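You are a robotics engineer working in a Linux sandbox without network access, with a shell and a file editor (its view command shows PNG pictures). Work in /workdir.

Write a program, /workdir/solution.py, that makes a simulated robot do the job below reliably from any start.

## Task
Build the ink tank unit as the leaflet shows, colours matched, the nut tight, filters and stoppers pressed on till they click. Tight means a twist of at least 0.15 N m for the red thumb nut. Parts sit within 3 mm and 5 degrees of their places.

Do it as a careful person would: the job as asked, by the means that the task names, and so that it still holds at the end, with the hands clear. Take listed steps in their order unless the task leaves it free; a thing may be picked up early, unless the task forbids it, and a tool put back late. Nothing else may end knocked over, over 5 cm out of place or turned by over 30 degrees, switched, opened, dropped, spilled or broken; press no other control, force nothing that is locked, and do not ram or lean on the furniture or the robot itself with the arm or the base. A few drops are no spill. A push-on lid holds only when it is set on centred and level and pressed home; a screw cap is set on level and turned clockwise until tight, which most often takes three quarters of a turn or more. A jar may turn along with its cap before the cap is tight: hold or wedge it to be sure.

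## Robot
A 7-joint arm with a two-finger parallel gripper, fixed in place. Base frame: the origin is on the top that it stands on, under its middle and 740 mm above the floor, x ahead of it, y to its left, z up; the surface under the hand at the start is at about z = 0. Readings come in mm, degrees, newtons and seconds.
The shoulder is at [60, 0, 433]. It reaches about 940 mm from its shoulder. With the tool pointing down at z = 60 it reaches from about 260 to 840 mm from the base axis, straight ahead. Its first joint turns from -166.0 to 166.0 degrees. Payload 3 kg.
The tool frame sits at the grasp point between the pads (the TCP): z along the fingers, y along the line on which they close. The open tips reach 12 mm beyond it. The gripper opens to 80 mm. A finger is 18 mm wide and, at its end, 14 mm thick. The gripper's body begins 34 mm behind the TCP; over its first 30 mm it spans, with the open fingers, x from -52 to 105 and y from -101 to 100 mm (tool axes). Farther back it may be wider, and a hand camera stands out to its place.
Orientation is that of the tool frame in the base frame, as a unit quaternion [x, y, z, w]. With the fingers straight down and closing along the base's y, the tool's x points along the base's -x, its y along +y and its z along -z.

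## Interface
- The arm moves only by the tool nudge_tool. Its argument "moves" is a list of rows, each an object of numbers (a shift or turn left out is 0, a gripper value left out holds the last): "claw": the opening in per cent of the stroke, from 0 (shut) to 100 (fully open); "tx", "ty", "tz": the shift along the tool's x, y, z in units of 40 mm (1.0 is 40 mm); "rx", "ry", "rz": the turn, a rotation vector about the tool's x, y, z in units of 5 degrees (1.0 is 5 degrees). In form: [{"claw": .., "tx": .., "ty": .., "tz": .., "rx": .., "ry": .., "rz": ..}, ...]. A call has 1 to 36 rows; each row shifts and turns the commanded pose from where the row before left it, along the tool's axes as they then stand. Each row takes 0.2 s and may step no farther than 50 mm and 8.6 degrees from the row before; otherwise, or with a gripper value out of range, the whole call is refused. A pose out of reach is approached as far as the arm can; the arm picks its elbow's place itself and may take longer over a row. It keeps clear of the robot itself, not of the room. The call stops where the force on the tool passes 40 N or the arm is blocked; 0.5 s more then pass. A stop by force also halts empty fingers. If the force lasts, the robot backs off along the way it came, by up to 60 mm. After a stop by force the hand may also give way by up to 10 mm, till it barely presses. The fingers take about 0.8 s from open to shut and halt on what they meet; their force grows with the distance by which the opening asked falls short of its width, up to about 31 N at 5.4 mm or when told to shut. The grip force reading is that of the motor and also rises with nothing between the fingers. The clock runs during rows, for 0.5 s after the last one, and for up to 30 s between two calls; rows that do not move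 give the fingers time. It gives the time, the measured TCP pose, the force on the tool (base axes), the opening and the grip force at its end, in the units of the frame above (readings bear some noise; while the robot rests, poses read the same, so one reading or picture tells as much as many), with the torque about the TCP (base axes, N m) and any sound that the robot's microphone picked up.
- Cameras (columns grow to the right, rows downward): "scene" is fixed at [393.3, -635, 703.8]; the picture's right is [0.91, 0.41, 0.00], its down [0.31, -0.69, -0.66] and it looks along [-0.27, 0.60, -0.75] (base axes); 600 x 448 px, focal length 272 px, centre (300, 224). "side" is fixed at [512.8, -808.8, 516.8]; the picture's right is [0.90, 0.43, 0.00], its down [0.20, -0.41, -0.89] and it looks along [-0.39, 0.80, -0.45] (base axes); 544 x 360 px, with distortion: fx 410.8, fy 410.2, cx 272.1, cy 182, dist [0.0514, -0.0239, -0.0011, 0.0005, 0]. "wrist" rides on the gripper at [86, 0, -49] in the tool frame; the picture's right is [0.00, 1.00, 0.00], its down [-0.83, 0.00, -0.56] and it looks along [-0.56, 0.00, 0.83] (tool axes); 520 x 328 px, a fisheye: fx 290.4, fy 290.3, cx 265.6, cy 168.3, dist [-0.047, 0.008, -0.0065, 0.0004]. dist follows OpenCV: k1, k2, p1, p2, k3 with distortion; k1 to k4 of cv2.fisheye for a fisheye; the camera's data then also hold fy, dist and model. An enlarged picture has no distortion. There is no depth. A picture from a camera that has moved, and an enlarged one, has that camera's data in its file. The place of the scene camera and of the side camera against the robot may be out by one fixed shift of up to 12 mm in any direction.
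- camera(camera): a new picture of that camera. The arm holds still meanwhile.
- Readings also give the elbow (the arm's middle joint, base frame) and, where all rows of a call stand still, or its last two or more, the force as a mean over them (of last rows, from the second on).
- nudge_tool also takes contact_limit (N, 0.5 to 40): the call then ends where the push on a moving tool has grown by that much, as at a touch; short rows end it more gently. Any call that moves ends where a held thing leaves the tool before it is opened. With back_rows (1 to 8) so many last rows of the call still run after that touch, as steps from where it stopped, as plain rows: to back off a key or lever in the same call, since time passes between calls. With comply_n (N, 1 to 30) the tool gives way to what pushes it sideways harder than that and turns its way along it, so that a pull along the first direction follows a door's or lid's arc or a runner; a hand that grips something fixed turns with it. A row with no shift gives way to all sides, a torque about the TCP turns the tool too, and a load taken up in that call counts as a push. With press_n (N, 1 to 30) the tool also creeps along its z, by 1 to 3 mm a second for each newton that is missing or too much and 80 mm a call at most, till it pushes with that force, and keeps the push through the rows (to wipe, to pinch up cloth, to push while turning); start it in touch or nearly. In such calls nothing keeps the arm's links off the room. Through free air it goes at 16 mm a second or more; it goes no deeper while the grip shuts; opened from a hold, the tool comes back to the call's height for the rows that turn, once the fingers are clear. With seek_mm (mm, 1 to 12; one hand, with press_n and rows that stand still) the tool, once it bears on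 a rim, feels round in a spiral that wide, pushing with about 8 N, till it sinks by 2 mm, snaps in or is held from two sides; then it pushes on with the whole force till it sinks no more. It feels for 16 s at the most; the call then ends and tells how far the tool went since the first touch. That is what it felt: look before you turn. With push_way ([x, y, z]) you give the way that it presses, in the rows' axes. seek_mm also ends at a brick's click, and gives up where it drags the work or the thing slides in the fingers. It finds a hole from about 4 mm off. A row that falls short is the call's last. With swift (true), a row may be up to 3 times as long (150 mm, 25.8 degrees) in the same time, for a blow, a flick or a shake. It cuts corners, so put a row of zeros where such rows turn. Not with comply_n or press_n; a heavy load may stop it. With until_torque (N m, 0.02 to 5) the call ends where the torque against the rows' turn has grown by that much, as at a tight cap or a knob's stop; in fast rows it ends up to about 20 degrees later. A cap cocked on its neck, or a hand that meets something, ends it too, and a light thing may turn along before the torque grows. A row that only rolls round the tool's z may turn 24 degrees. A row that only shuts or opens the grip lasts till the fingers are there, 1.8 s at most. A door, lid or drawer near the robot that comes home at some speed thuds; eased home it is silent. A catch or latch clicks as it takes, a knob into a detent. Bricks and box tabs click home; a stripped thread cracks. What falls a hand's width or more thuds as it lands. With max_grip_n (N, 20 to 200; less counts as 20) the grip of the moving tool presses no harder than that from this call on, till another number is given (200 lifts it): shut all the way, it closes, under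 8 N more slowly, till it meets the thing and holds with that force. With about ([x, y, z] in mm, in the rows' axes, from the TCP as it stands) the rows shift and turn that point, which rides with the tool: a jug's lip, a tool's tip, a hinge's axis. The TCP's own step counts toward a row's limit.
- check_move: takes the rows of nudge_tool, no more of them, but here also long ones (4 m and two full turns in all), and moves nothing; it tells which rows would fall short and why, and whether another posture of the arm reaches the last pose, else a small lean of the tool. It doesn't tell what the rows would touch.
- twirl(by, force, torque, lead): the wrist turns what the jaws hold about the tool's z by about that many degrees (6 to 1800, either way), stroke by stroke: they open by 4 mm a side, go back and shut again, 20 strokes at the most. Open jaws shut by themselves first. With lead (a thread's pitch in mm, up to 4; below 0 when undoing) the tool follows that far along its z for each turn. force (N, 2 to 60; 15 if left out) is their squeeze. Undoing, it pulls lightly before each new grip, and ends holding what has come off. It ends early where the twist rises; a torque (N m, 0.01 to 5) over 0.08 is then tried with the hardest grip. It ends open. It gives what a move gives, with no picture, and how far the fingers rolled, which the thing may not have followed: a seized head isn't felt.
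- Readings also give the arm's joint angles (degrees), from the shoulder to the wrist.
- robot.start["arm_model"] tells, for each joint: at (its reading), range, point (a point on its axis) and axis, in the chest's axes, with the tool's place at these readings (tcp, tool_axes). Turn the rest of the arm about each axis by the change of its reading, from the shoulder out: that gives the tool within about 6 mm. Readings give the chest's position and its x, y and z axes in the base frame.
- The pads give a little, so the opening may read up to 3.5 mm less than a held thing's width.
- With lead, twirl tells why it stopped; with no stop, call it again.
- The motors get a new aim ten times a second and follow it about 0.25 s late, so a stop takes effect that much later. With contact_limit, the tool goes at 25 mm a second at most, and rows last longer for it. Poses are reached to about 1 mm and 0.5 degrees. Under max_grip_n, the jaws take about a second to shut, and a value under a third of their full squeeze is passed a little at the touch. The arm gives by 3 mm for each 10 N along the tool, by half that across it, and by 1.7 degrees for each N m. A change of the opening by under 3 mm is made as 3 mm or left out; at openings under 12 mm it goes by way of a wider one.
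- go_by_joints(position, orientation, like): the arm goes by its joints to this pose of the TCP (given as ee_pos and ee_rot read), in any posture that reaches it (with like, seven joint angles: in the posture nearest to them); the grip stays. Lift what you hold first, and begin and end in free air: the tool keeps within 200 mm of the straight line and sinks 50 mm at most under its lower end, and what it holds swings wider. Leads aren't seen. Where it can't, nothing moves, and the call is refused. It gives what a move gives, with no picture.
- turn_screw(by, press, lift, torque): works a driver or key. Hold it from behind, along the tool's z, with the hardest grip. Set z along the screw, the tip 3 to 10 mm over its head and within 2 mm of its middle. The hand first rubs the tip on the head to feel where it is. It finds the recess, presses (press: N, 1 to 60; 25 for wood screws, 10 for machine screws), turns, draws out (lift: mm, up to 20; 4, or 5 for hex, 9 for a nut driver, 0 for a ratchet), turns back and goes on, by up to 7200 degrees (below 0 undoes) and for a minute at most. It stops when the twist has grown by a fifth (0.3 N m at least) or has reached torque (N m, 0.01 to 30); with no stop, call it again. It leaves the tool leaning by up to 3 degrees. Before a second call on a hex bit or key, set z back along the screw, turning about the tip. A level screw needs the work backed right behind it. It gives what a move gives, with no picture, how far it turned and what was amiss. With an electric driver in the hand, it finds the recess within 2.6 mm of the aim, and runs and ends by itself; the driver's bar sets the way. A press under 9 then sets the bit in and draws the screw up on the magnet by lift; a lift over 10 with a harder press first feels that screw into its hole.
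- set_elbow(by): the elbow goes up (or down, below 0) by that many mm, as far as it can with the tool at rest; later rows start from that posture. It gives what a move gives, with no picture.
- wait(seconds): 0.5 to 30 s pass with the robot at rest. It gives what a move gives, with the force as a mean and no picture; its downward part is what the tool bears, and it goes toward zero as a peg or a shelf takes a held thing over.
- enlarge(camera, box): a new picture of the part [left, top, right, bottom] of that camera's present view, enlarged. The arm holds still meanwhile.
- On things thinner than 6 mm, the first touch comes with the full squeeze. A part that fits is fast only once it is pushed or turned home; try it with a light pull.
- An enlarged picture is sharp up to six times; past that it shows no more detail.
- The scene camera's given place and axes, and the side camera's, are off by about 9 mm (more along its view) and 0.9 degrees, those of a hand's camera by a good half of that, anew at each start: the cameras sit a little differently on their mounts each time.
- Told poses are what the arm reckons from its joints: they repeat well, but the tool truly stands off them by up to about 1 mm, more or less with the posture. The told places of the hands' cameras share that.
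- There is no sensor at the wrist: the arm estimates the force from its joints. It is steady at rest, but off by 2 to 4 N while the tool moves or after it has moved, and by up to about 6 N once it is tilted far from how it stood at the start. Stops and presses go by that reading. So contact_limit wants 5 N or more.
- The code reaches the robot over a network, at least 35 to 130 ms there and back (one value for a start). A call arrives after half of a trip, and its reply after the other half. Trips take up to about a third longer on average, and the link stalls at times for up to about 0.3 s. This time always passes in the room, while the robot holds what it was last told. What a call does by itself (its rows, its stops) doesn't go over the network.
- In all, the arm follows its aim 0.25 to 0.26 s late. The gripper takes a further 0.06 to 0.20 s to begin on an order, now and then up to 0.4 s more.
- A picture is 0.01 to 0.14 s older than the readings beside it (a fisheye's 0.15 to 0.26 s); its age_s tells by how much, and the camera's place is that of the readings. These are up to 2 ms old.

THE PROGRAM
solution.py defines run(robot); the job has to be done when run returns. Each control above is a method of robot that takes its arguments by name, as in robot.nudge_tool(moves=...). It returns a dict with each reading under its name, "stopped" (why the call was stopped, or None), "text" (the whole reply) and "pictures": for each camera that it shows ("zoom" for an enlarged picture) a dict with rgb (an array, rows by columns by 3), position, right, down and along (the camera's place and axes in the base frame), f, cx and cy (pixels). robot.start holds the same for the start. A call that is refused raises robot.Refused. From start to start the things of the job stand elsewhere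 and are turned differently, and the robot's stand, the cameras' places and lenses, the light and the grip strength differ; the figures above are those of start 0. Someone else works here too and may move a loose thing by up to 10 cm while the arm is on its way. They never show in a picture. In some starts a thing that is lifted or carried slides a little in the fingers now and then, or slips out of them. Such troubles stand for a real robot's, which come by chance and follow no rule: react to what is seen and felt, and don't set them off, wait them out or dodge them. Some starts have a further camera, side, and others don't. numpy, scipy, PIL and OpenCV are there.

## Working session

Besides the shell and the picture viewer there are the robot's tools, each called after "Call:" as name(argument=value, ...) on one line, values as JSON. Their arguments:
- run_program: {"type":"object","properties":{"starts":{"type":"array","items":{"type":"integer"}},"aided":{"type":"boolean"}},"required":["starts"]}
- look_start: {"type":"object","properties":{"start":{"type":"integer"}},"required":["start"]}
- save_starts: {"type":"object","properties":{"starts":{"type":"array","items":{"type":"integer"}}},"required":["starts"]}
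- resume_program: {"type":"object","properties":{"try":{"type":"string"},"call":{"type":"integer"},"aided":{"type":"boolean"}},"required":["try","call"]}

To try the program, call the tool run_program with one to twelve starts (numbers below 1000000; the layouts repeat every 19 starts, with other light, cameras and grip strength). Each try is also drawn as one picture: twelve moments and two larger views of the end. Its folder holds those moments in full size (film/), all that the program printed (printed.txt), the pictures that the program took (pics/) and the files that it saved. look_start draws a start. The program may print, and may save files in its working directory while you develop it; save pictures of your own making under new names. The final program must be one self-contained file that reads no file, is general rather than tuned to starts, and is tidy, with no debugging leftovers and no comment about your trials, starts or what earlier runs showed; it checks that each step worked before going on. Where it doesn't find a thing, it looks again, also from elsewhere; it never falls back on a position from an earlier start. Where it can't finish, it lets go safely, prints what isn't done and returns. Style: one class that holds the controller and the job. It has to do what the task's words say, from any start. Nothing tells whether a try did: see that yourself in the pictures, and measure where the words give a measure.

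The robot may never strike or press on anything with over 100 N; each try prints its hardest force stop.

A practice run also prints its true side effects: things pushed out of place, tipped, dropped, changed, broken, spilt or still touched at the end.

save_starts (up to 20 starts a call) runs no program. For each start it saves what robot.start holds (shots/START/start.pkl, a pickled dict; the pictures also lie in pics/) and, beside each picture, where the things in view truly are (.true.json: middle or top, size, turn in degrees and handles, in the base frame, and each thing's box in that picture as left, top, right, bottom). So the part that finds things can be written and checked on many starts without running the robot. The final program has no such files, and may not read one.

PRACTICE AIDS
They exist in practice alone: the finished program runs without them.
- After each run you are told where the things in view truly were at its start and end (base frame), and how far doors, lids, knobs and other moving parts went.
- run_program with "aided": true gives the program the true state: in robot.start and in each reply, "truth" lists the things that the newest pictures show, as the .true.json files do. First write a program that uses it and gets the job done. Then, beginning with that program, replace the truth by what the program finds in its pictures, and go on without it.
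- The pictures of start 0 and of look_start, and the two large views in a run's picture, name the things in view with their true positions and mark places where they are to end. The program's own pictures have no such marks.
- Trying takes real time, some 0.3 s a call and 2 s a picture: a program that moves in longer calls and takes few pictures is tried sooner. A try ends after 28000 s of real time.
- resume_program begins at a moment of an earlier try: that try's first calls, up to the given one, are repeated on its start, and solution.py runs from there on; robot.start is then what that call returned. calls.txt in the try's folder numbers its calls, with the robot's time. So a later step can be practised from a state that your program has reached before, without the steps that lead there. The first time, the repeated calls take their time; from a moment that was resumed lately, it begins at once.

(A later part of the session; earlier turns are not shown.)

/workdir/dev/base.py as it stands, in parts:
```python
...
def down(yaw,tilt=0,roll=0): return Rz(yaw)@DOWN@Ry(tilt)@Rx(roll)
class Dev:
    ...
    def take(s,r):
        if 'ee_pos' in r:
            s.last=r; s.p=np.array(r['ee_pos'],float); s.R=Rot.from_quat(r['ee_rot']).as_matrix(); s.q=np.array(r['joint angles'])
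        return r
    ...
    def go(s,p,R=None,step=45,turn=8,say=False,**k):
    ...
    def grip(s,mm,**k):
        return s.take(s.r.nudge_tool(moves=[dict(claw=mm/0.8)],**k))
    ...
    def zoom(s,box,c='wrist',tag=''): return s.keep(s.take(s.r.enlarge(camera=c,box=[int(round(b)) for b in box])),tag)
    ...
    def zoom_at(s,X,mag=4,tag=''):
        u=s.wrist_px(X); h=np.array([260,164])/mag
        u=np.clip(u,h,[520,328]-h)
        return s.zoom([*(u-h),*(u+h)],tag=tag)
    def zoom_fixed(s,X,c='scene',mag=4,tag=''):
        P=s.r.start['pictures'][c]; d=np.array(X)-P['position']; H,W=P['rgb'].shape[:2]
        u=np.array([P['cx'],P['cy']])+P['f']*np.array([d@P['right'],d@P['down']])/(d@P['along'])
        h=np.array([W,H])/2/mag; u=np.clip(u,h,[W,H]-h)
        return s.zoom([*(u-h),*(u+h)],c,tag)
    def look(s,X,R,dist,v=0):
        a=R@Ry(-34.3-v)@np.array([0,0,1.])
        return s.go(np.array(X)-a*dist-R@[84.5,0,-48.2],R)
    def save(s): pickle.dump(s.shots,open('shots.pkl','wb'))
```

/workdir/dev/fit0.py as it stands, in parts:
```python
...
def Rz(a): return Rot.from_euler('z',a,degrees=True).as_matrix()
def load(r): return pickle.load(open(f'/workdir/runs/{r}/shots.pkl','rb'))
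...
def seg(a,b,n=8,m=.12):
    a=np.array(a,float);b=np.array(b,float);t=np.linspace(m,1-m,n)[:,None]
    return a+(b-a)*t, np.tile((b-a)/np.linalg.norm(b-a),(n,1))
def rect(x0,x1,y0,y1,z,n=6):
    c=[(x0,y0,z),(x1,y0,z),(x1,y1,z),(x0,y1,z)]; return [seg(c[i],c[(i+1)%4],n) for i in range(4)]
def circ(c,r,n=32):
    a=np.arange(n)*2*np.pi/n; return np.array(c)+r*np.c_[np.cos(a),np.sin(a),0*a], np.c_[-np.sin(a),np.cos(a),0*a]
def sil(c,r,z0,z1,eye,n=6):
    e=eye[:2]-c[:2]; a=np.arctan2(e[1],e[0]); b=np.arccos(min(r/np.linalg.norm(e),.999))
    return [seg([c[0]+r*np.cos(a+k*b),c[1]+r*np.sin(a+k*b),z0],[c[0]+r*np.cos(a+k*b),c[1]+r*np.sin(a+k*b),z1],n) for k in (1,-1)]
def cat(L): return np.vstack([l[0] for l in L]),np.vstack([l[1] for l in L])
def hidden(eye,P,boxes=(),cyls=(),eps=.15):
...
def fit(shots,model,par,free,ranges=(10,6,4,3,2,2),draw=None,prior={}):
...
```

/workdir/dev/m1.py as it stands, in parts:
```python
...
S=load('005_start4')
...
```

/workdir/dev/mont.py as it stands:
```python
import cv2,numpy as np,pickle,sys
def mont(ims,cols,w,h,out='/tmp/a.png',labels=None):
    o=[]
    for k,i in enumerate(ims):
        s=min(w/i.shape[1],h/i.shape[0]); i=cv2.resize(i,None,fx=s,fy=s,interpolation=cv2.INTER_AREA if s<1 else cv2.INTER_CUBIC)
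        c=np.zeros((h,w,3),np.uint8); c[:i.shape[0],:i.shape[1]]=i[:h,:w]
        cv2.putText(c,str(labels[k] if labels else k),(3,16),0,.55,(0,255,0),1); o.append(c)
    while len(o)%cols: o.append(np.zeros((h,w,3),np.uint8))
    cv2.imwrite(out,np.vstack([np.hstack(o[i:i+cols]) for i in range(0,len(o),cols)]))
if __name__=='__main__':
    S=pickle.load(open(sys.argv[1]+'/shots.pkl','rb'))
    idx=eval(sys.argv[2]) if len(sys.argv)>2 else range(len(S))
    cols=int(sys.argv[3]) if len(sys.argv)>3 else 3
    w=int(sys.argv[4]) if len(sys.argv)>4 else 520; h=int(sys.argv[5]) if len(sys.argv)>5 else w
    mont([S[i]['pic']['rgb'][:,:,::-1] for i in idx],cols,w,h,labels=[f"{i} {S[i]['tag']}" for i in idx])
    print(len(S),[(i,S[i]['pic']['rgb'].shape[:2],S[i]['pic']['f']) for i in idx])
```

View /tmp/a.png

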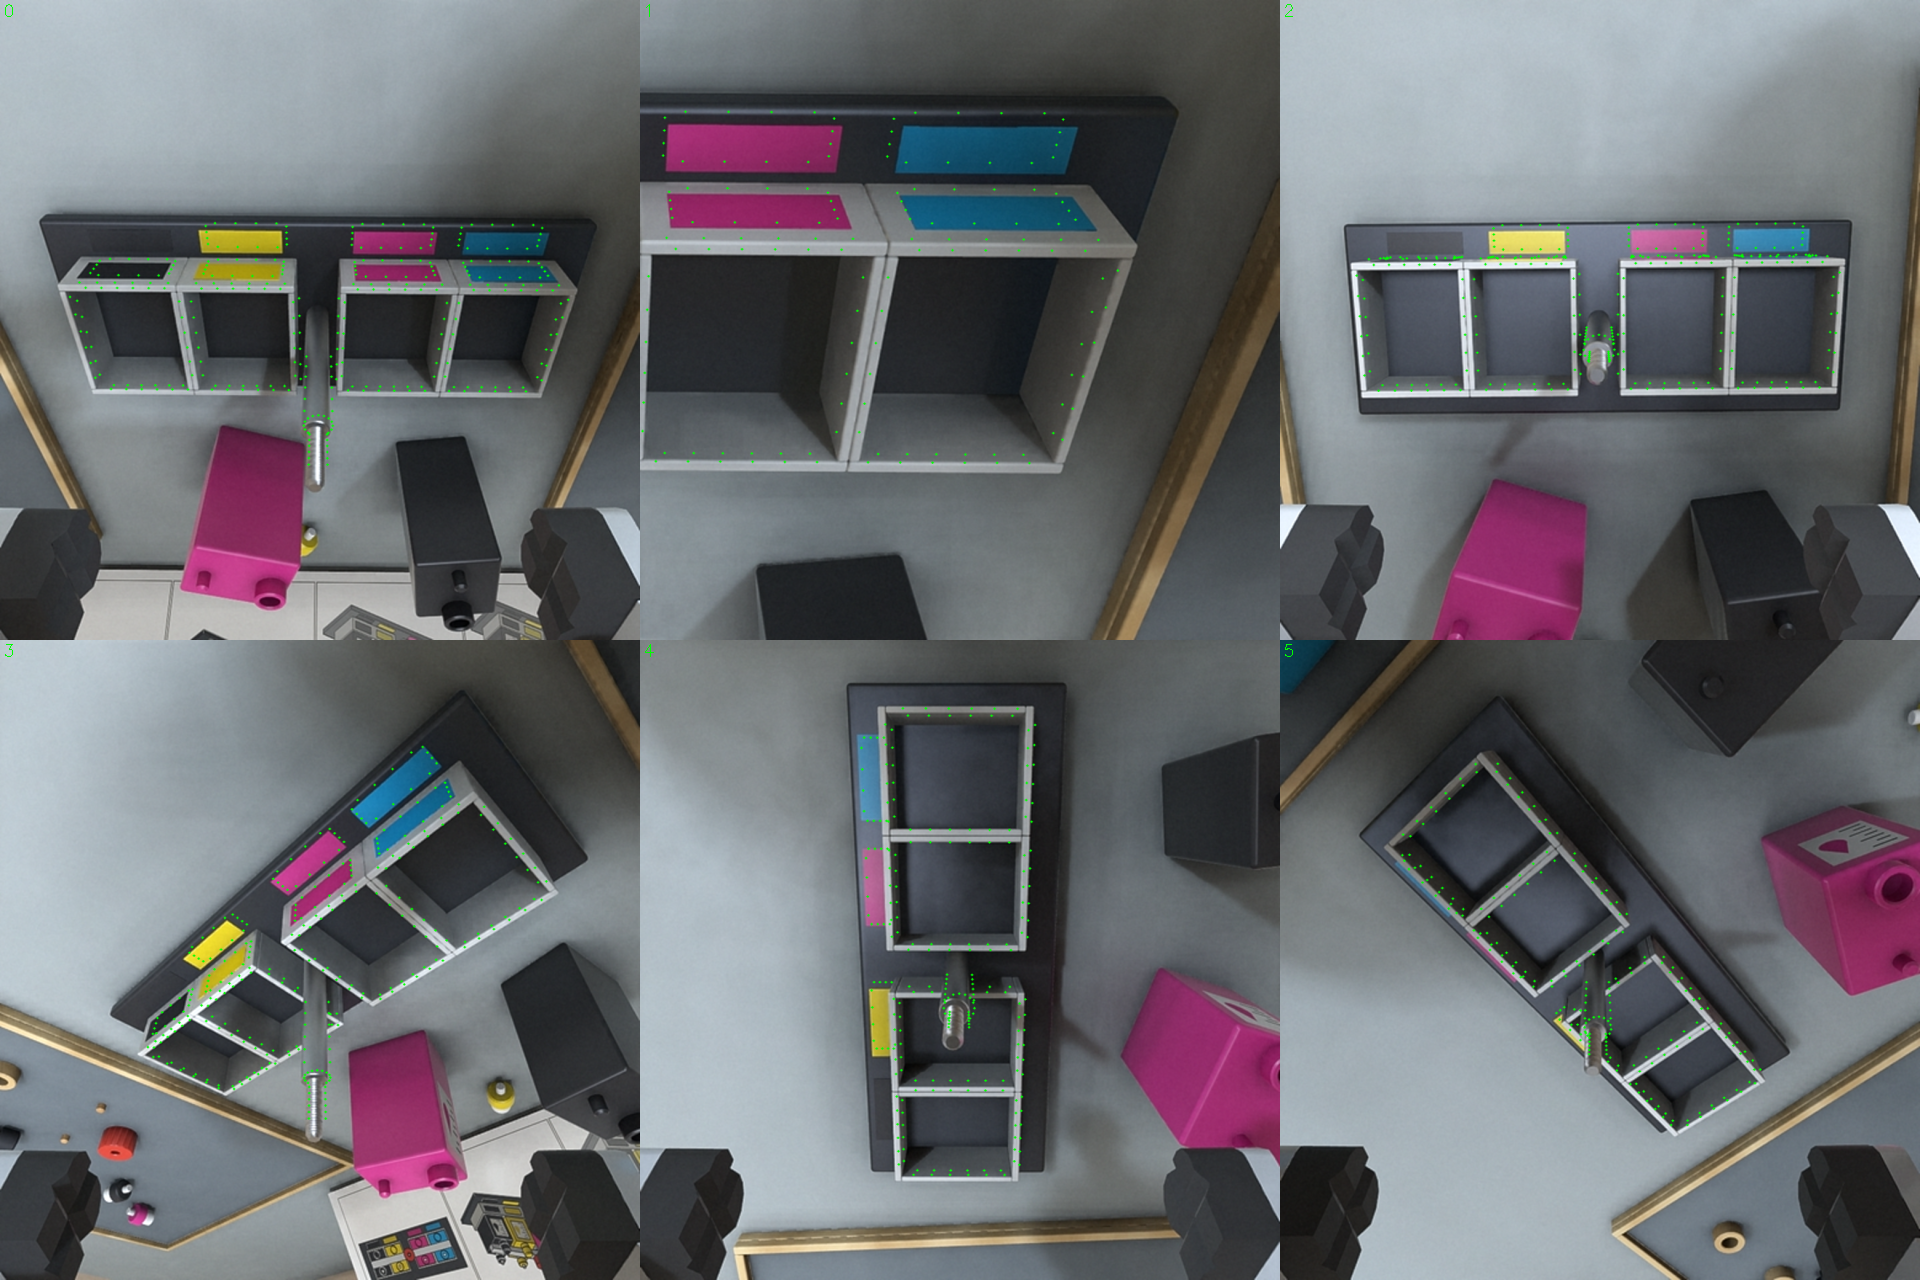

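```bash
cd /workdir/dev; cat > m2.py <<'E'
from m1 import *
C=['c%d'%i for i in range(6)]
par.update(b1=32,b2=80,ix=21,iy=26,w=3,px=17,py0=-41,py1=-31,c1=-1.5)
def patches(p,eye,s):
    R=Rz(p['yaw']);o=np.array([p['x'],p['y'],p['z']]);e=R.T@(eye-o);L=[];B=[([-104,-29,0],[-8,29,34]),([8,-29,0],[104,29,34])]
    for c in (-p['b2'],-p['b1'],p['b1']): L+=rect(c-p['px'],c+p['px'],p['py0'],p['py1'],p['t'],4)
    L+=sil(np.zeros(2),p['rp'],40,p['zp']-2,e)+sil(np.zeros(2),p['rs'],p['zp']+2,102,e)
    P,T=cat(L); vis=~hidden(e,P,B,[],-1)
    return P@R.T+o,T@R.T,vis
par=fit(sh,patches,par,C+['b1','b2','px','py0','py1','rp','rs'],ranges=(12,8,5,3,2,2))
par=fit(sh,holder,par,['h','ix','iy','w','qx','qz0','qz1','zp'],ranges=(3,2,2))
par=fit(sh,holder,par,C+['x','y','yaw','b1','b2','px','py0','py1','rp','rs','h','ix','iy','w','qx','qz0','qz1','zp','t'],ranges=(2,2,2),draw=(3,640,640))
for s in sh: fit([s],holder,par,['x','y','z','yaw'],ranges=(2,2))
pickle.dump(par,open('par.pkl','wb'))
E
python3 m2.py | tail -9
```

```text
med 0.46 352 {'c0': 10.68, 'c1': 2.98, 'c2': -8.07, 'c3': 0.5, 'c4': -0.32, 'c5': 0.15, 'b1': 34.37, 'b2': 83.72, 'px': 18.36, 'py0': -44.73, 'py1': -31.11, 'rp': 5.28, 'rs': 3.05}
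med 0.672 1483 {'h': 32.59, 'ix': 22.04, 'iy': 27.78, 'w': 2.76, 'qx': 17.99, 'qz0': 12.65, 'qz1': 26.58, 'zp': 84.99}
med 0.271 1541 {'c0': -2.19, 'c1': 1.19, 'c2': 9.12, 'c3': 0.18, 'c4': -0.21, 'c5': -0.2, 'x': 399.56, 'y': 265.65, 'yaw': 0.35, 'b1': 31.33, 'b2': 76.21, 'px': 16.76, 'py0': -40.18, 'py1': -27.85, 'rp': 4.82, 'rs': 2.9, 'h': 32.22, 'ix': 20.04, 'iy': 25.12, 'w': 2.75, 'qx': 16.66, 'qz0': 14.55, 'qz1': 27.22, 'zp': 80.08, 't': 9.32}
med 0.267 318 {'x': 399.78, 'y': 265.54, 'z': 0.57, 'yaw': 0.12}
med 0.449 140 {'x': 399.75, 'y': 265.19, 'z': 0.12, 'yaw': 0.17}
med 0.279 320 {'x': 399.24, 'y': 265.76, 'z': -0.27, 'yaw': 0.33}
med 0.239 312 {'x': 399.64, 'y': 265.64, 'z': 0.0, 'yaw': 0.33}
med 0.256 235 {'x': 399.27, 'y': 265.72, 'z': -0.12, 'yaw': 0.41}
med 0.238 217 {'x': 399.69, 'y': 265.55, 'z': -0.03, 'yaw': 0.26}
```

View /tmp/a.png

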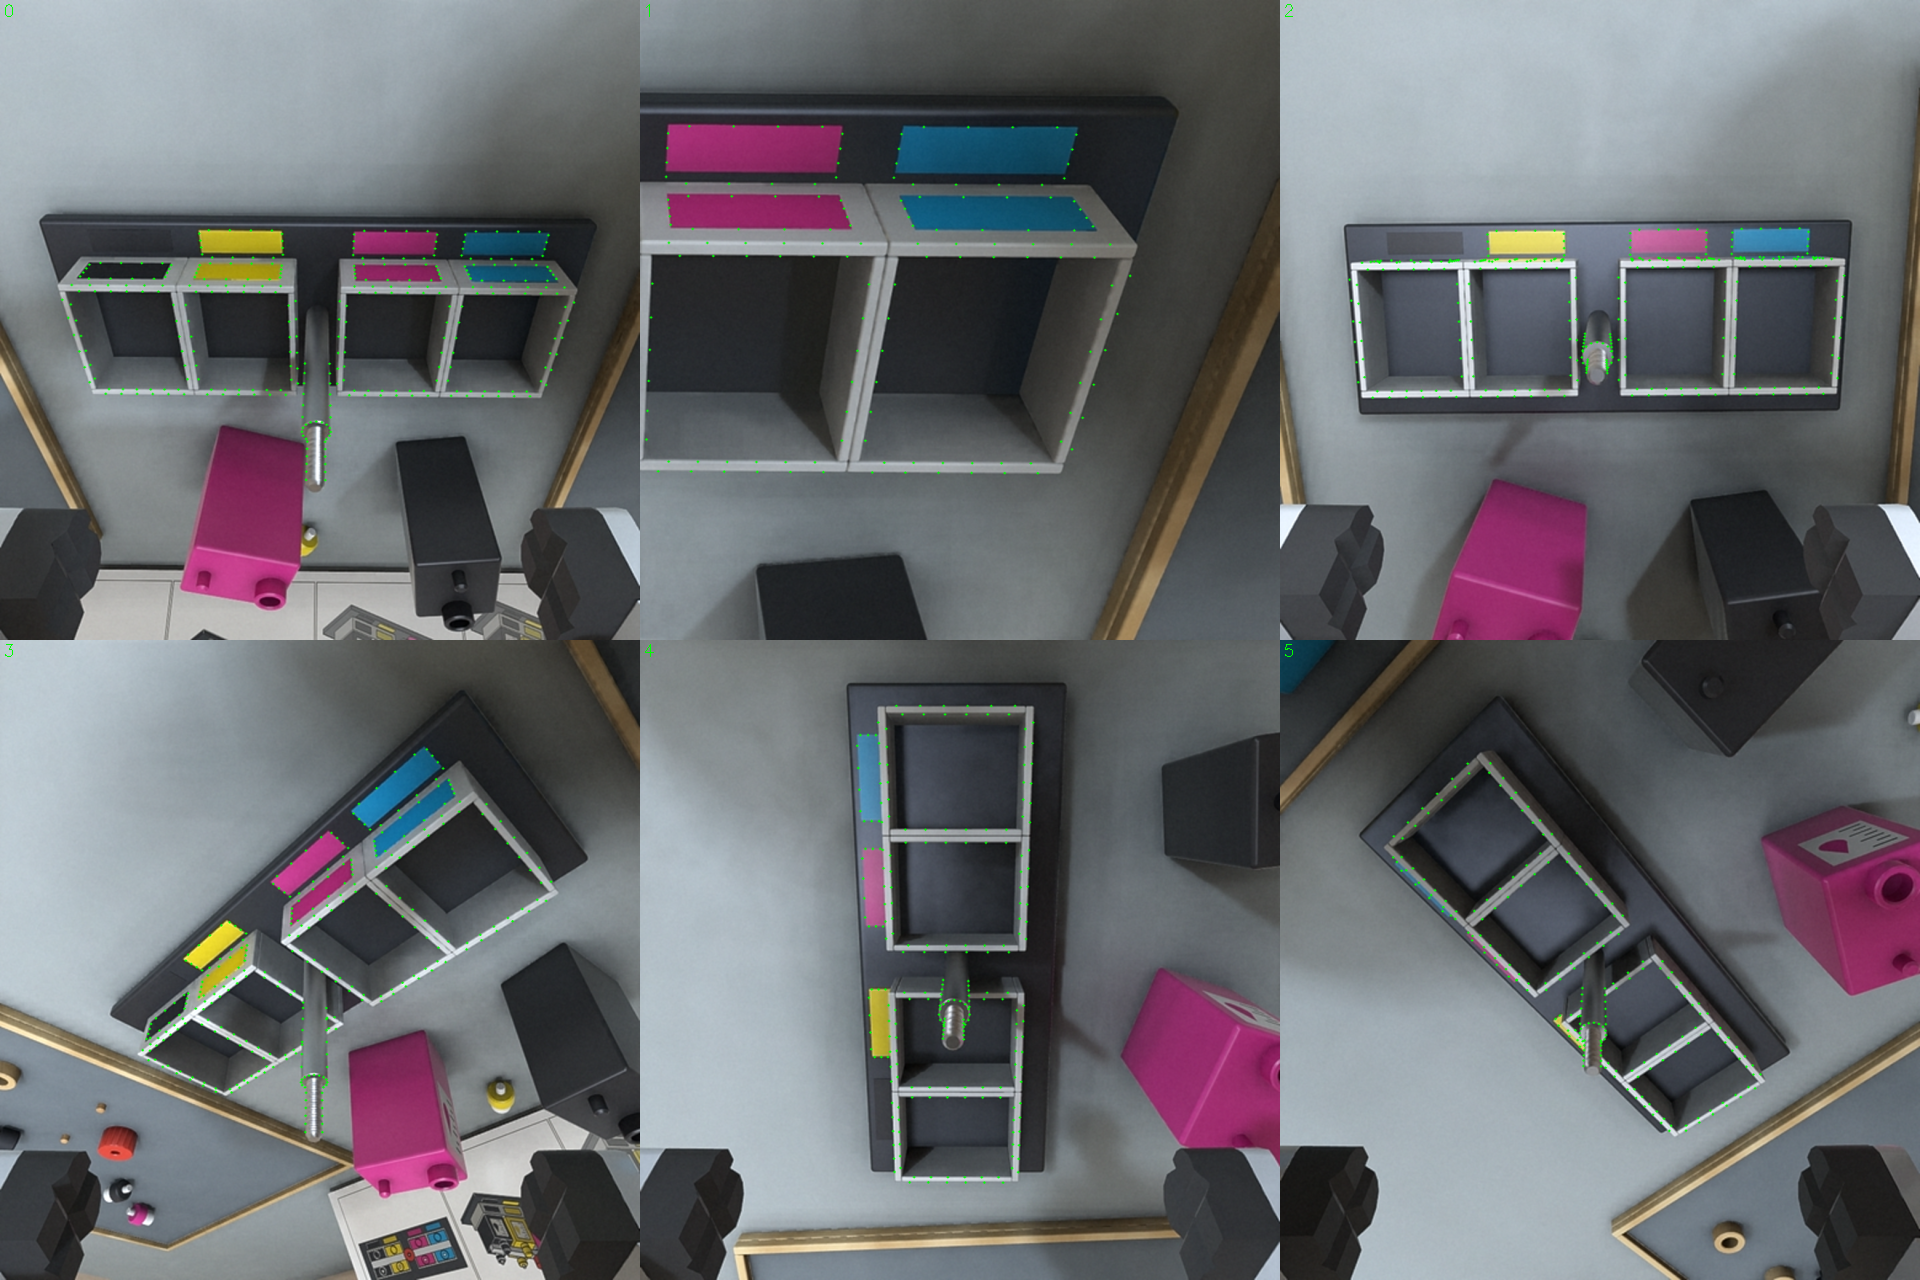

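```bash
cd /workdir; cat > dev/e3.py <<'E'
def run(robot):
    d=Dev(robot)
    d.go([450,150,300],down(0))
    H=np.array([400,266,20.])
    for yaw,tilt,dist,off in ((90,10,420,0),(90,10,170,-55),(90,10,170,55),(0,20,400,0),(-60,20,330,0),(130,20,200,0),(20,0,190,-50)):
        X=H+[off,0,0]
        d.look(X,down(yaw,tilt),dist); a=d.last; w=d.take(robot.wait(seconds=0.5)); r=d.zoom_at(X,dist/(135 if off==0 else 85),'holder')
        print(a['ee_pos'],a['ee_rot'],w['ee_pos'],w['ee_rot'],r.get('ee_pos'), d.R.T@(r['pictures']['zoom']['position']-d.p))
    print(r['text'])
    d.go([450,100,300],down(0))
    P=robot.start['pictures']['side']
    for y in (90,0):
        d.go([700,30,380],down(y)); d.grip(30); d.take(robot.wait(seconds=0.5)); d.zoom_fixed(d.p+[0,0,60],'side',1.6,'grip'); d.zoom_fixed(d.p+[0,0,15],'side',5,'grip')
    d.go([700,30,380],down(90)); d.go([700,30,380],down(90,40)); d.zoom_fixed(d.p+[0,0,60],'side',1.6,'grip')
    d.go([450,100,300],down(0))
    for k in range(3):
        r=d.take(robot.nudge_tool(moves=[dict(tx=0)])); print(r['ee_pos'],r['ee_rot'])
    for k in range(4):
        r=d.take(robot.nudge_tool(moves=[dict(tx=0.0075)])); print(r['ee_pos'],r['ee_rot'])
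    for k in range(4):
        r=d.take(robot.nudge_tool(moves=[dict(ty=0.025)])); print(r['ee_pos'],r['ee_rot'])
    d.go([330,-30,250],down(150)); d.zoom([100,30,420,300],tag='base'); d.look([150,0,80],down(150),300); d.zoom([100,30,420,300],tag='base')
    d.save()
E
cat dev/base.py dev/e3.py > solution.py
```

```text
(no output)
```

Call:
run_program(starts=[4])

```text
start 4: the program ran to its end; ended at 53 s after 52 calls; force stops 2, the hardest at 266 N; side effects: none; picture: runs/006_start4/film.png
truly, at the start (base frame, mm): ink tank holder middle [400.0, 266.0, 53.0], turned 0.0 degrees; cyan ink tank middle [210.0, 269.0, 48.0], turned 0.0 degrees; magenta ink tank middle [436.0, 374.0, 42.0], turned -108.0 degrees; yellow ink tank middle [210.0, 195.0, 48.0], turned 0.0 degrees; black ink tank middle [332.0, 382.0, 42.0], turned -172.0 degrees; clamp bar middle [90.0, 286.0, 19.0], turned 90.0 degrees; cyan stopper middle [746.0, 249.0, 14.0], turned 91.0 degrees; cyan air filter middle [738.0, 297.0, 15.0], turned -107.0 degrees; magenta stopper middle [603.0, 75.0, 8.0], turned 118.0 degrees; magenta air filter middle [750.0, 384.0, 15.0], turned 86.0 degrees; yellow stopper middle [684.0, 179.0, 14.0], turned -147.0 degrees; yellow air filter middle [409.0, 448.0, 9.0], turned 60.0 degrees; black stopper middle [689.0, 235.0, 14.0], turned -86.0 degrees; black air filter middle [714.0, 343.0, 15.0], turned -12.0 degrees; red thumb nut middle [638.0, 298.0, 14.0], turned 140.0 degrees; ink unit leaflet middle [400.0, 586.0, 133.0], turned 0.0 degrees
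truly, at the end (base frame, mm): ink tank holder middle [400.0, 266.0, 53.0], turned 0.0 degrees; cyan ink tank middle [210.0, 269.0, 48.0], turned 0.0 degrees; magenta ink tank middle [436.0, 374.0, 42.0], turned -108.0 degrees; yellow ink tank middle [210.0, 195.0, 48.0], turned 0.0 degrees; black ink tank middle [332.0, 382.0, 42.0], turned -172.0 degrees; clamp bar middle [90.0, 286.0, 19.0], turned 90.0 degrees; cyan stopper middle [746.0, 249.0, 14.0], turned 91.0 degrees; cyan air filter middle [738.0, 297.0, 15.0], turned -107.0 degrees; magenta stopper middle [603.0, 75.0, 8.0], turned 118.0 degrees; magenta air filter middle [750.0, 384.0, 15.0], turned 86.0 degrees; yellow stopper middle [684.0, 179.0, 14.0], turned -147.0 degrees; yellow air filter middle [409.0, 448.0, 9.0], turned 60.0 degrees; black stopper middle [689.0, 235.0, 14.0], turned -86.0 degrees; black air filter middle [714.0, 343.0, 15.0], turned -12.0 degrees; red thumb nut middle [638.0, 298.0, 14.0], turned 140.0 degrees
48.7 -15.5  18.2 -30.7]
[352.4, 269.2, 117.3] [-0.704, 0.704, -0.067, -0.066] [351.6, 269.5, 117.1] [-0.704, 0.704, -0.066, -0.065] None [ 84.62263223   0.12043792 -48.62340598]
[364.0, 266.4, 333.6] [0.0, 0.984, 0.0, -0.176] [364.0, 266.4, 333.5] [-0.002, 0.984, 0.001, -0.176] None [ 84.32033161   0.32276197 -48.15711268]
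[391.4, 281.4, 265.0] [0.495, 0.852, 0.085, -0.148] [391.3, 281.5, 265.4] [0.493, 0.853, 0.086, -0.148] None [ 8.47346101e+01 -4.81740233e-02 -4.81403525e+01]
go [391.3 276.4 139.6] -> [390.5 275.2 138.7] rot err 0.79 F [-2.8, 2.0, 2.0] q [ 66.1  41.  -15.1 112.8 161.9 -32.7 119.9]
[390.5, 275.2, 138.7] [0.893, -0.416, 0.16, 0.067] [390.5, 275.3, 138.8] [0.893, -0.415, 0.16, 0.067] None [ 84.5970386    0.35198672 -48.43425612]
go [328.8 258.3 128.8] -> [390.6 275.3 138.8] rot err 111.36 F [-3.0, 1.9, 1.8] q [ 66.   41.  -15.  112.9 161.8 -32.6 119.9]
[390.6, 275.3, 138.8] [0.893, -0.415, 0.16, 0.067] [390.5, 275.3, 138.8] [0.893, -0.415, 0.16, 0.067] None [ 84.5970386    0.35198672 -48.43425612]
1.85 times; it has an f, cx and cy of its own
go [450 100 300] -> [391.6 272.4 141. ] rot err 129.32 F [-2.7, 0.8, -0.7] q [ 65.3  40.5 -15.  113.  162.6 -32.8 119.9]
go [700  30 380] -> [412.4 254.6 156.1] rot err 40.61 F [-1.0, -0.2, 0.3] q [ 60.7  37.8 -14.7 113.8 162.9 -32.6 117.1]
go [700  30 380] -> [417.7 249.6 159.9] rot err 124.55 F [-2.3, 2.2, -0.5] q [ 59.7  37.4 -14.9 113.7 163.6 -32.8 117.8]
go [700  30 380] -> [431.1 236.9 169.7] rot err 36.34 F [-2.3, 0.2, 0.6] q [ 56.5  35.7 -14.7 113.9 164.  -32.8 116. ]
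go [700  30 380] -> [437.2 229.5 173.8] rot err 39.69 F [-2.4, 0.9, -0.6] q [ 55.9  35.1 -15.2 114.2 163.8 -32.7 116. ]
go [450 100 300] -> [437.7 224.3 177.6] rot err 118.55 F [-1.3, 1.1, 0.6] q [ 55.6  34.4 -15.8 114.7 164.8 -32.8 117.5]
[437.7, 224.2, 177.5] [0.847, -0.511, 0.142, 0.043]
[437.7, 224.2, 177.5] [0.847, -0.511, 0.142, 0.043]
[437.7, 224.2, 177.5] [0.847, -0.511, 0.142, 0.043]
[437.7, 224.2, 177.5] [0.847, -0.511, 0.142, 0.043]
[438.0, 222.9, 177.5] [0.847, -0.511, 0.142, 0.043]
[438.0, 223.0, 177.6] [0.847, -0.511, 0.142, 0.043]
[437.9, 223.0, 177.6] [0.847, -0.511, 0.142, 0.043]
[436.9, 222.9, 177.4] [0.847, -0.511, 0.142, 0.043]
[436.0, 222.4, 177.3] [0.847, -0.511, 0.142, 0.043]
[435.8, 221.5, 177.3] [0.847, -0.511, 0.142, 0.043]
[434.7, 221.2, 177.0] [0.847, -0.511, 0.142, 0.043]
go [223.2 -42.3 279.6] -> [255.  -38.8 269. ] rot err 0.26 F [-0.4, 0.0, 0.8] q [-150.5   15.5  145.8  161.1  164.2  -32.7   39.8]
```

```bash
cd /workdir; head -c 1800 runs/006_start4/printed.txt; grep -n STOP -A1 runs/006_start4/printed.txt; cat runs/006_start4/calls.txt | tr '\n' ';'
```

```text
[399.6, 168.1, 340.2] [0.706, -0.703, 0.064, 0.063] [399.8, 167.9, 340.2] [-0.704, 0.704, -0.064, -0.063] None [ 84.67820378   0.12143147 -48.12449542]
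STOP stopped in row 6: the force on the tool passed its limit at 266 N (the readings are from after the stop); the commanded pose is now the measured one
go [345.  270.9 112.8] -> [345.6 269.  117.4] rot err 0.81 F [-4.5, 0.4, 3.8] q [ 52.7  20.9  -8.3 149.5 -15.2  18.  -30.3]
[345.6, 269.0, 117.4] [-0.703, 0.705, -0.066, -0.067] [345.7, 268.9, 117.4] [-0.703, 0.705, -0.065, -0.067] None [ 84.34089013   0.13341414 -48.26444295]
STOP stopped in row 2: the force on the tool passed its limit at 40 N (the readings are from after the stop); the commanded pose is now the measured one
go [455.  270.9 112.8] -> [352.4 269.2 117.3] rot err 0.80 F [1.2, 0.8, 2.4] q [ 51.9  21.3  -8.2 148.7 -15.5  18.2 -30.7]
[352.4, 269.2, 117.3] [-0.704, 0.704, -0.067, -0.066] [351.6, 269.5, 117.1] [-0.704, 0.704, -0.066, -0.065] None [ 84.62263223   0.12043792 -48.62340598]
[364.0, 266.4, 333.6] [0.0, 0.984, 0.0, -0.176] [364.0, 266.4, 333.5] [-0.002, 0.984, 0.001, -0.176] None [ 84.32033161   0.32276197 -48.15711268]
[391.4, 281.4, 265.0] [0.495, 0.852, 0.085, -0.148] [391.3, 281.5, 265.4] [0.493, 0.853, 0.086, -0.148] None [ 8.47346101e+01 -4.81740233e-02 -4.81403525e+01]
go [391.3 276.4 139.6] -> [390.5 275.2 138.7] rot err 0.79 F [-2.8, 2.0, 2.0] q [ 66.1  41.  -15.1 112.8 161.9 -32.7 119.9]
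[390.5, 275.2, 138.7] [0.893, -0.416, 0.16, 0.067] [390.5, 275.3, 138.8] [0.893, -0.415, 0.16, 0.067] None [ 84.5970386    0.35198672 -48.43425612]
go [328.8 258.3 128.8] -> [390.6 275.3 138.8] rot err 111.36 F [-3.0, 1.9, 1.8] q [ 66.   41.  -15.  112.9 161.8 -32.6 119.9]
[390.6, 275.3, 138.8] [0.893, -0.415, 0.16, 0.067] [390.5, 275.3, 138.8] [0.893, -2:STOP stopped in row 6: the force on the tool passed its limit at 266 N (the readings are from after the stop); the commanded pose is now the measured one
3-go [345.  270.9 112.8] -> [345.6 269.  117.4] rot err 0.81 F [-4.5, 0.4, 3.8] q [ 52.7  20.9  -8.3 149.5 -15.2  18.  -30.3]
--
5:STOP stopped in row 2: the force on the tool passed its limit at 40 N (the readings are from after the stop); the commanded pose is now the measured one
6-go [455.  270.9 112.8] -> [352.4 269.2 117.3] rot err 0.80 F [1.2, 0.8, 2.4] q [ 51.9  21.3  -8.2 148.7 -15.5  18.2 -30.7]
1 1.6 s nudge_tool;2 4.6 s nudge_tool;3 5.8 s wait;4 5.9 s enlarge;5 8.1 s nudge_tool;6 9.2 s wait;7 9.4 s enlarge;8 10.3 s nudge_tool;9 11.4 s wait;10 11.6 s enlarge;11 14.6 s nudge_tool;12 15.8 s wait;13 15.9 s enlarge;14 18.1 s nudge_tool;15 19.3 s wait;16 19.4 s enlarge;17 24.8 s nudge_tool;18 26.0 s wait;19 26.3 s enlarge;20 27.1 s nudge_tool;21 28.2 s wait;22 28.4 s enlarge;23 29.2 s nudge_tool;24 30.0 s nudge_tool;25 31.4 s nudge_tool;26 32.6 s wait;27 32.7 s enlarge;28 32.9 s enlarge;29 33.7 s nudge_tool;30 34.5 s nudge_tool;31 35.7 s wait;32 35.8 s enlarge;33 36.0 s enlarge;34 36.8 s nudge_tool;35 37.6 s nudge_tool;36 37.8 s enlarge;37 38.6 s nudge_tool;38 39.5 s nudge_tool;39 40.3 s nudge_tool;40 41.1 s nudge_tool;41 42.0 s nudge_tool;42 42.8 s nudge_tool;43 43.6 s nudge_tool;44 44.4 s nudge_tool;45 45.2 s nudge_tool;46 46.2 s nudge_tool;47 47.0 s nudge_tool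;48 47.8 s nudge_tool;49 50.5 s nudge_tool;50 50.6 s enlarge;51 52.2 s nudge_tool;52 52.4 s enlarge;
```

View /workdir/runs/006_start4/film.png

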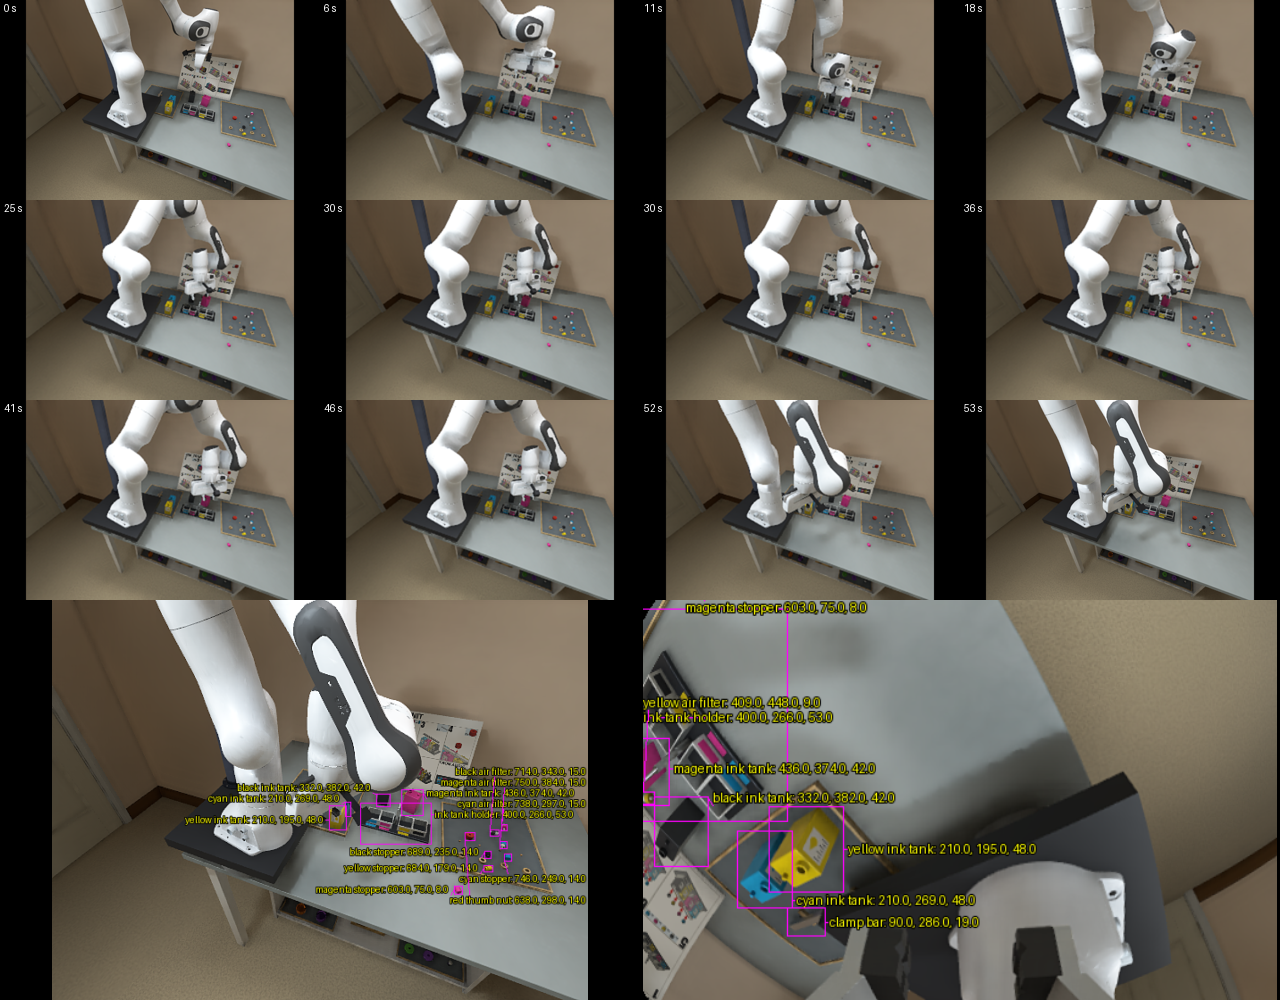

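```bash
cd /workdir/dev; ls -l --time-style=full-iso ../runs/005_start4/ | cut -c30-; cat > m3.py <<'E'
from m1 import *
import m1
C=['c%d'%i for i in range(6)]
S6=load('006_start4'); S4=load('004_start4')
par=pickle.load(open('par.pkl','rb'))
par.update(py1=-30.5,t=8,py0=-41)
sh=[S[i] for i in (2,3,5,6,7,8)]+[S6[i] for i in (0,1,3,4)]+[S4[i] for i in (10,12,14,16)]
k=1.03
for n in ('b1','b2','px','ix','iy','qx'): par[n]*=k
par.update(c2=5,c0=.5,c1=1.5)
F=C+['x','y','yaw','b1','b2','px','py0','py1','rp','rs','h','ix','iy','w','qx','qz0','qz1','zp','t']
par=fit(sh,holder,par,F,ranges=(3,2,2,2,1.5,1.5))
for s in sh: fit([s],holder,par,['x','y','z','yaw'],ranges=(2,2))
pickle.dump(par,open('par2.pkl','wb'))
E
python3 m3.py | tail -15
```

```text
1426 1970-01-01 00:00:00.000000000 +0000 calls.txt
4096 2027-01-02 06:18:09.154327935 +0000 film
0370 1970-01-01 00:00:00.000000000 +0000 film.png
4096 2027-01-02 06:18:04.209869053 +0000 pics
 864 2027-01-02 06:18:03.698573361 +0000 printed.txt
0792 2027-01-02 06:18:04.266327701 +0000 shots.pkl
4617 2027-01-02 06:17:03.844814132 +0000 solution.py
med 0.26 3682 {'c0': 0.79, 'c1': 1.81, 'c2': 5.51, 'c3': 0.34, 'c4': -0.36, 'c5': -0.19, 'x': 399.49, 'y': 265.66, 'yaw': 0.4, 'b1': 31.97, 'b2': 77.71, 'px': 17.08, 'py0': -41.01, 'py1': -30.67, 'rp': 4.92, 'rs': 2.97, 'h': 32.88, 'ix': 20.45, 'iy': 25.64, 'w': 2.81, 'qx': 16.92, 'qz0': 14.91, 'qz1': 27.71, 'zp': 81.17, 't': 9.53}
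med 0.257 319 {'x': 399.69, 'y': 265.58, 'z': 0.51, 'yaw': 0.23}
med 0.335 144 {'x': 399.69, 'y': 265.22, 'z': 0.03, 'yaw': 0.28}
med 0.264 319 {'x': 399.17, 'y': 265.95, 'z': -0.48, 'yaw': 0.42}
med 0.241 312 {'x': 399.5, 'y': 265.63, 'z': 0.05, 'yaw': 0.42}
med 0.249 236 {'x': 399.45, 'y': 265.84, 'z': -0.13, 'yaw': 0.46}
med 0.208 216 {'x': 399.95, 'y': 265.4, 'z': -0.37, 'yaw': 0.28}
med 0.251 321 {'x': 399.33, 'y': 265.24, 'z': 1.04, 'yaw': 0.34}
med 0.277 196 {'x': 399.54, 'y': 265.54, 'z': -0.01, 'yaw': 0.4}
med 0.259 253 {'x': 399.2, 'y': 265.65, 'z': 0.36, 'yaw': 0.36}
med 0.195 229 {'x': 399.31, 'y': 265.71, 'z': 0.04, 'yaw': 0.39}
med 0.247 319 {'x': 399.59, 'y': 265.55, 'z': 0.37, 'yaw': 0.25}
med 0.258 291 {'x': 399.33, 'y': 265.67, 'z': -0.16, 'yaw': 0.54}
med 0.253 229 {'x': 399.94, 'y': 265.65, 'z': -0.06, 'yaw': 0.36}
med 0.244 306 {'x': 399.64, 'y': 265.43, 'z': 0.19, 'yaw': 0.27}
```

```bash
cd /workdir/dev; cat > m4.py <<'E'
from fit0 import *
S=load('005_start4'); par0=pickle.load(open('par2.pkl','rb')); cal={k:par0[k] for k in ['c%d'%i for i in range(6)]}
print([(i,s['tag'][:8]) for i,s in enumerate(S)][9:])
def tank(p,eye,s):
    R=Rz(p['yaw']);o=np.array([p['x'],p['y'],p['z']]);e=R.T@(eye-o)
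    L=[];a,b,h,r=20,25,p['h'],p['r']
    # silhouette of rounded edges
    def rounded(p0,p1,n1,n2):
        p0=np.array(p0,float);p1=np.array(p1,float);n1=np.array(n1,float);n2=np.array(n2,float)
        c0=p0-r*(n1+n2);c1=p1-r*(n1+n2);t=(p1-p0)/np.linalg.norm(p1-p0)
        n=np.cross(t,e-c0);n/=np.linalg.norm(n)
        if n@(n1+n2)<0:n=-n
        P,T=seg(c0+r*n,c1+r*n,8); ok=(n@n1>0)and(n@n2>0)
        return P,T,np.full(8,ok)
    E=[]
    for k in (1,-1):
        E+=[rounded([k*a,-b,h],[k*a,b,h],[k,0,0],[0,0,1]),rounded([-a,k*b,h],[a,k*b,h],[0,k,0],[0,0,1])]
        E+=[rounded([k*a,-b,0],[k*a,b,0],[k,0,0],[0,0,-1]),rounded([-a,k*b,0],[a,k*b,0],[0,k,0],[0,0,-1])]
        for j in (1,-1): E+=[rounded([k*a,j*b,0],[k*a,j*b,h],[k,0,0],[0,j,0])]
    L=[circ([0,p['ny'],h+p['nh']],p['ri']),circ([0,p['vy'],h+p['vh']],p['vt'],12)]+sil(np.array([0,p['ny']]),p['ro'],h,h+p['nh']-1,e,4)+sil(np.array([0,p['vy']]),p['vr'],h,h+p['vh']-1,e,4)+[circ([0,p['ny'],h+p['nh']-.5],p['ro'])]
    q=[(-p['lx'],-b,p['l0']),(p['lx'],-b,p['l0']),(p['lx'],-b,p['l1']),(-p['lx'],-b,p['l1'])]
    L+=[seg(q[j],q[(j+1)%4],5) for j in range(4)]
    P,T=cat(L); v=np.ones(len(P),bool); v[-20:]=e[1]<-b-10
    P2,T2=cat(E); v=np.r_[v,np.concatenate([x[2] for x in E])]; P=np.vstack([P,P2]);T=np.vstack([T,T2])
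    return P@R.T+o,T@R.T,v
if __name__=='__main__':
  p=dict(cal,x=436,y=374,z=0.5,yaw=-108,h=75,r=1.5,ny=-16.5,vy=17,nh=7,vh=8,ri=5,ro=7.5,vr=3,vt=2,lx=13,l0=35,l1=68)
  sh=S[9:15]
  p=fit(sh,tank,p,['x','y','z','yaw'],ranges=(10,6,4))
  p=fit(sh,tank,p,['x','y','z','yaw','h','r','ny','vy','nh','vh','ri','ro','vr','vt','lx','l0','l1'],ranges=(12,8,6,4,3,2),draw=(3,520,520))
E
python3 m4.py
```

```text
[(9, 'magenta '), (10, 'magenta '), (11, 'magenta '), (12, 'magenta '), (13, 'magenta '), (14, 'magenta '), (15, 'cyan ink'), (16, 'cyan ink'), (17, 'cyan ink'), (18, 'cyan ink'), (19, 'bar'), (20, 'bar'), (21, 'bar'), (22, 'bar'), (23, 'red thum'), (24, 'red thum'), (25, 'red thum'), (26, 'red thum'), (27, 'black ai'), (28, 'black ai'), (29, 'black ai'), (30, 'black ai'), (31, 'yellow s'), (32, 'yellow s'), (33, 'yellow s'), (34, 'yellow s'), (35, 'yellow s'), (36, 'yellow s'), (37, 'yellow s'), (38, 'yellow s'), (39, 'cyan air'), (40, 'cyan air'), (41, 'cyan air'), (42, 'cyan air')]
med 1.38 665 {'x': 436.3, 'y': 373.02, 'z': 0.27, 'yaw': -107.32}
med 0.65 693 {'x': 435.81, 'y': 373.1, 'z': -3.22, 'yaw': -107.48, 'h': 77.94, 'r': 2.65, 'ny': -15.96, 'vy': 15.93, 'nh': 7.76, 'vh': 8.09, 'ri': 4.82, 'ro': 7.48, 'vr': 2.96, 'vt': 2.05, 'lx': 12.91, 'l0': 35.62, 'l1': 70.82}
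```

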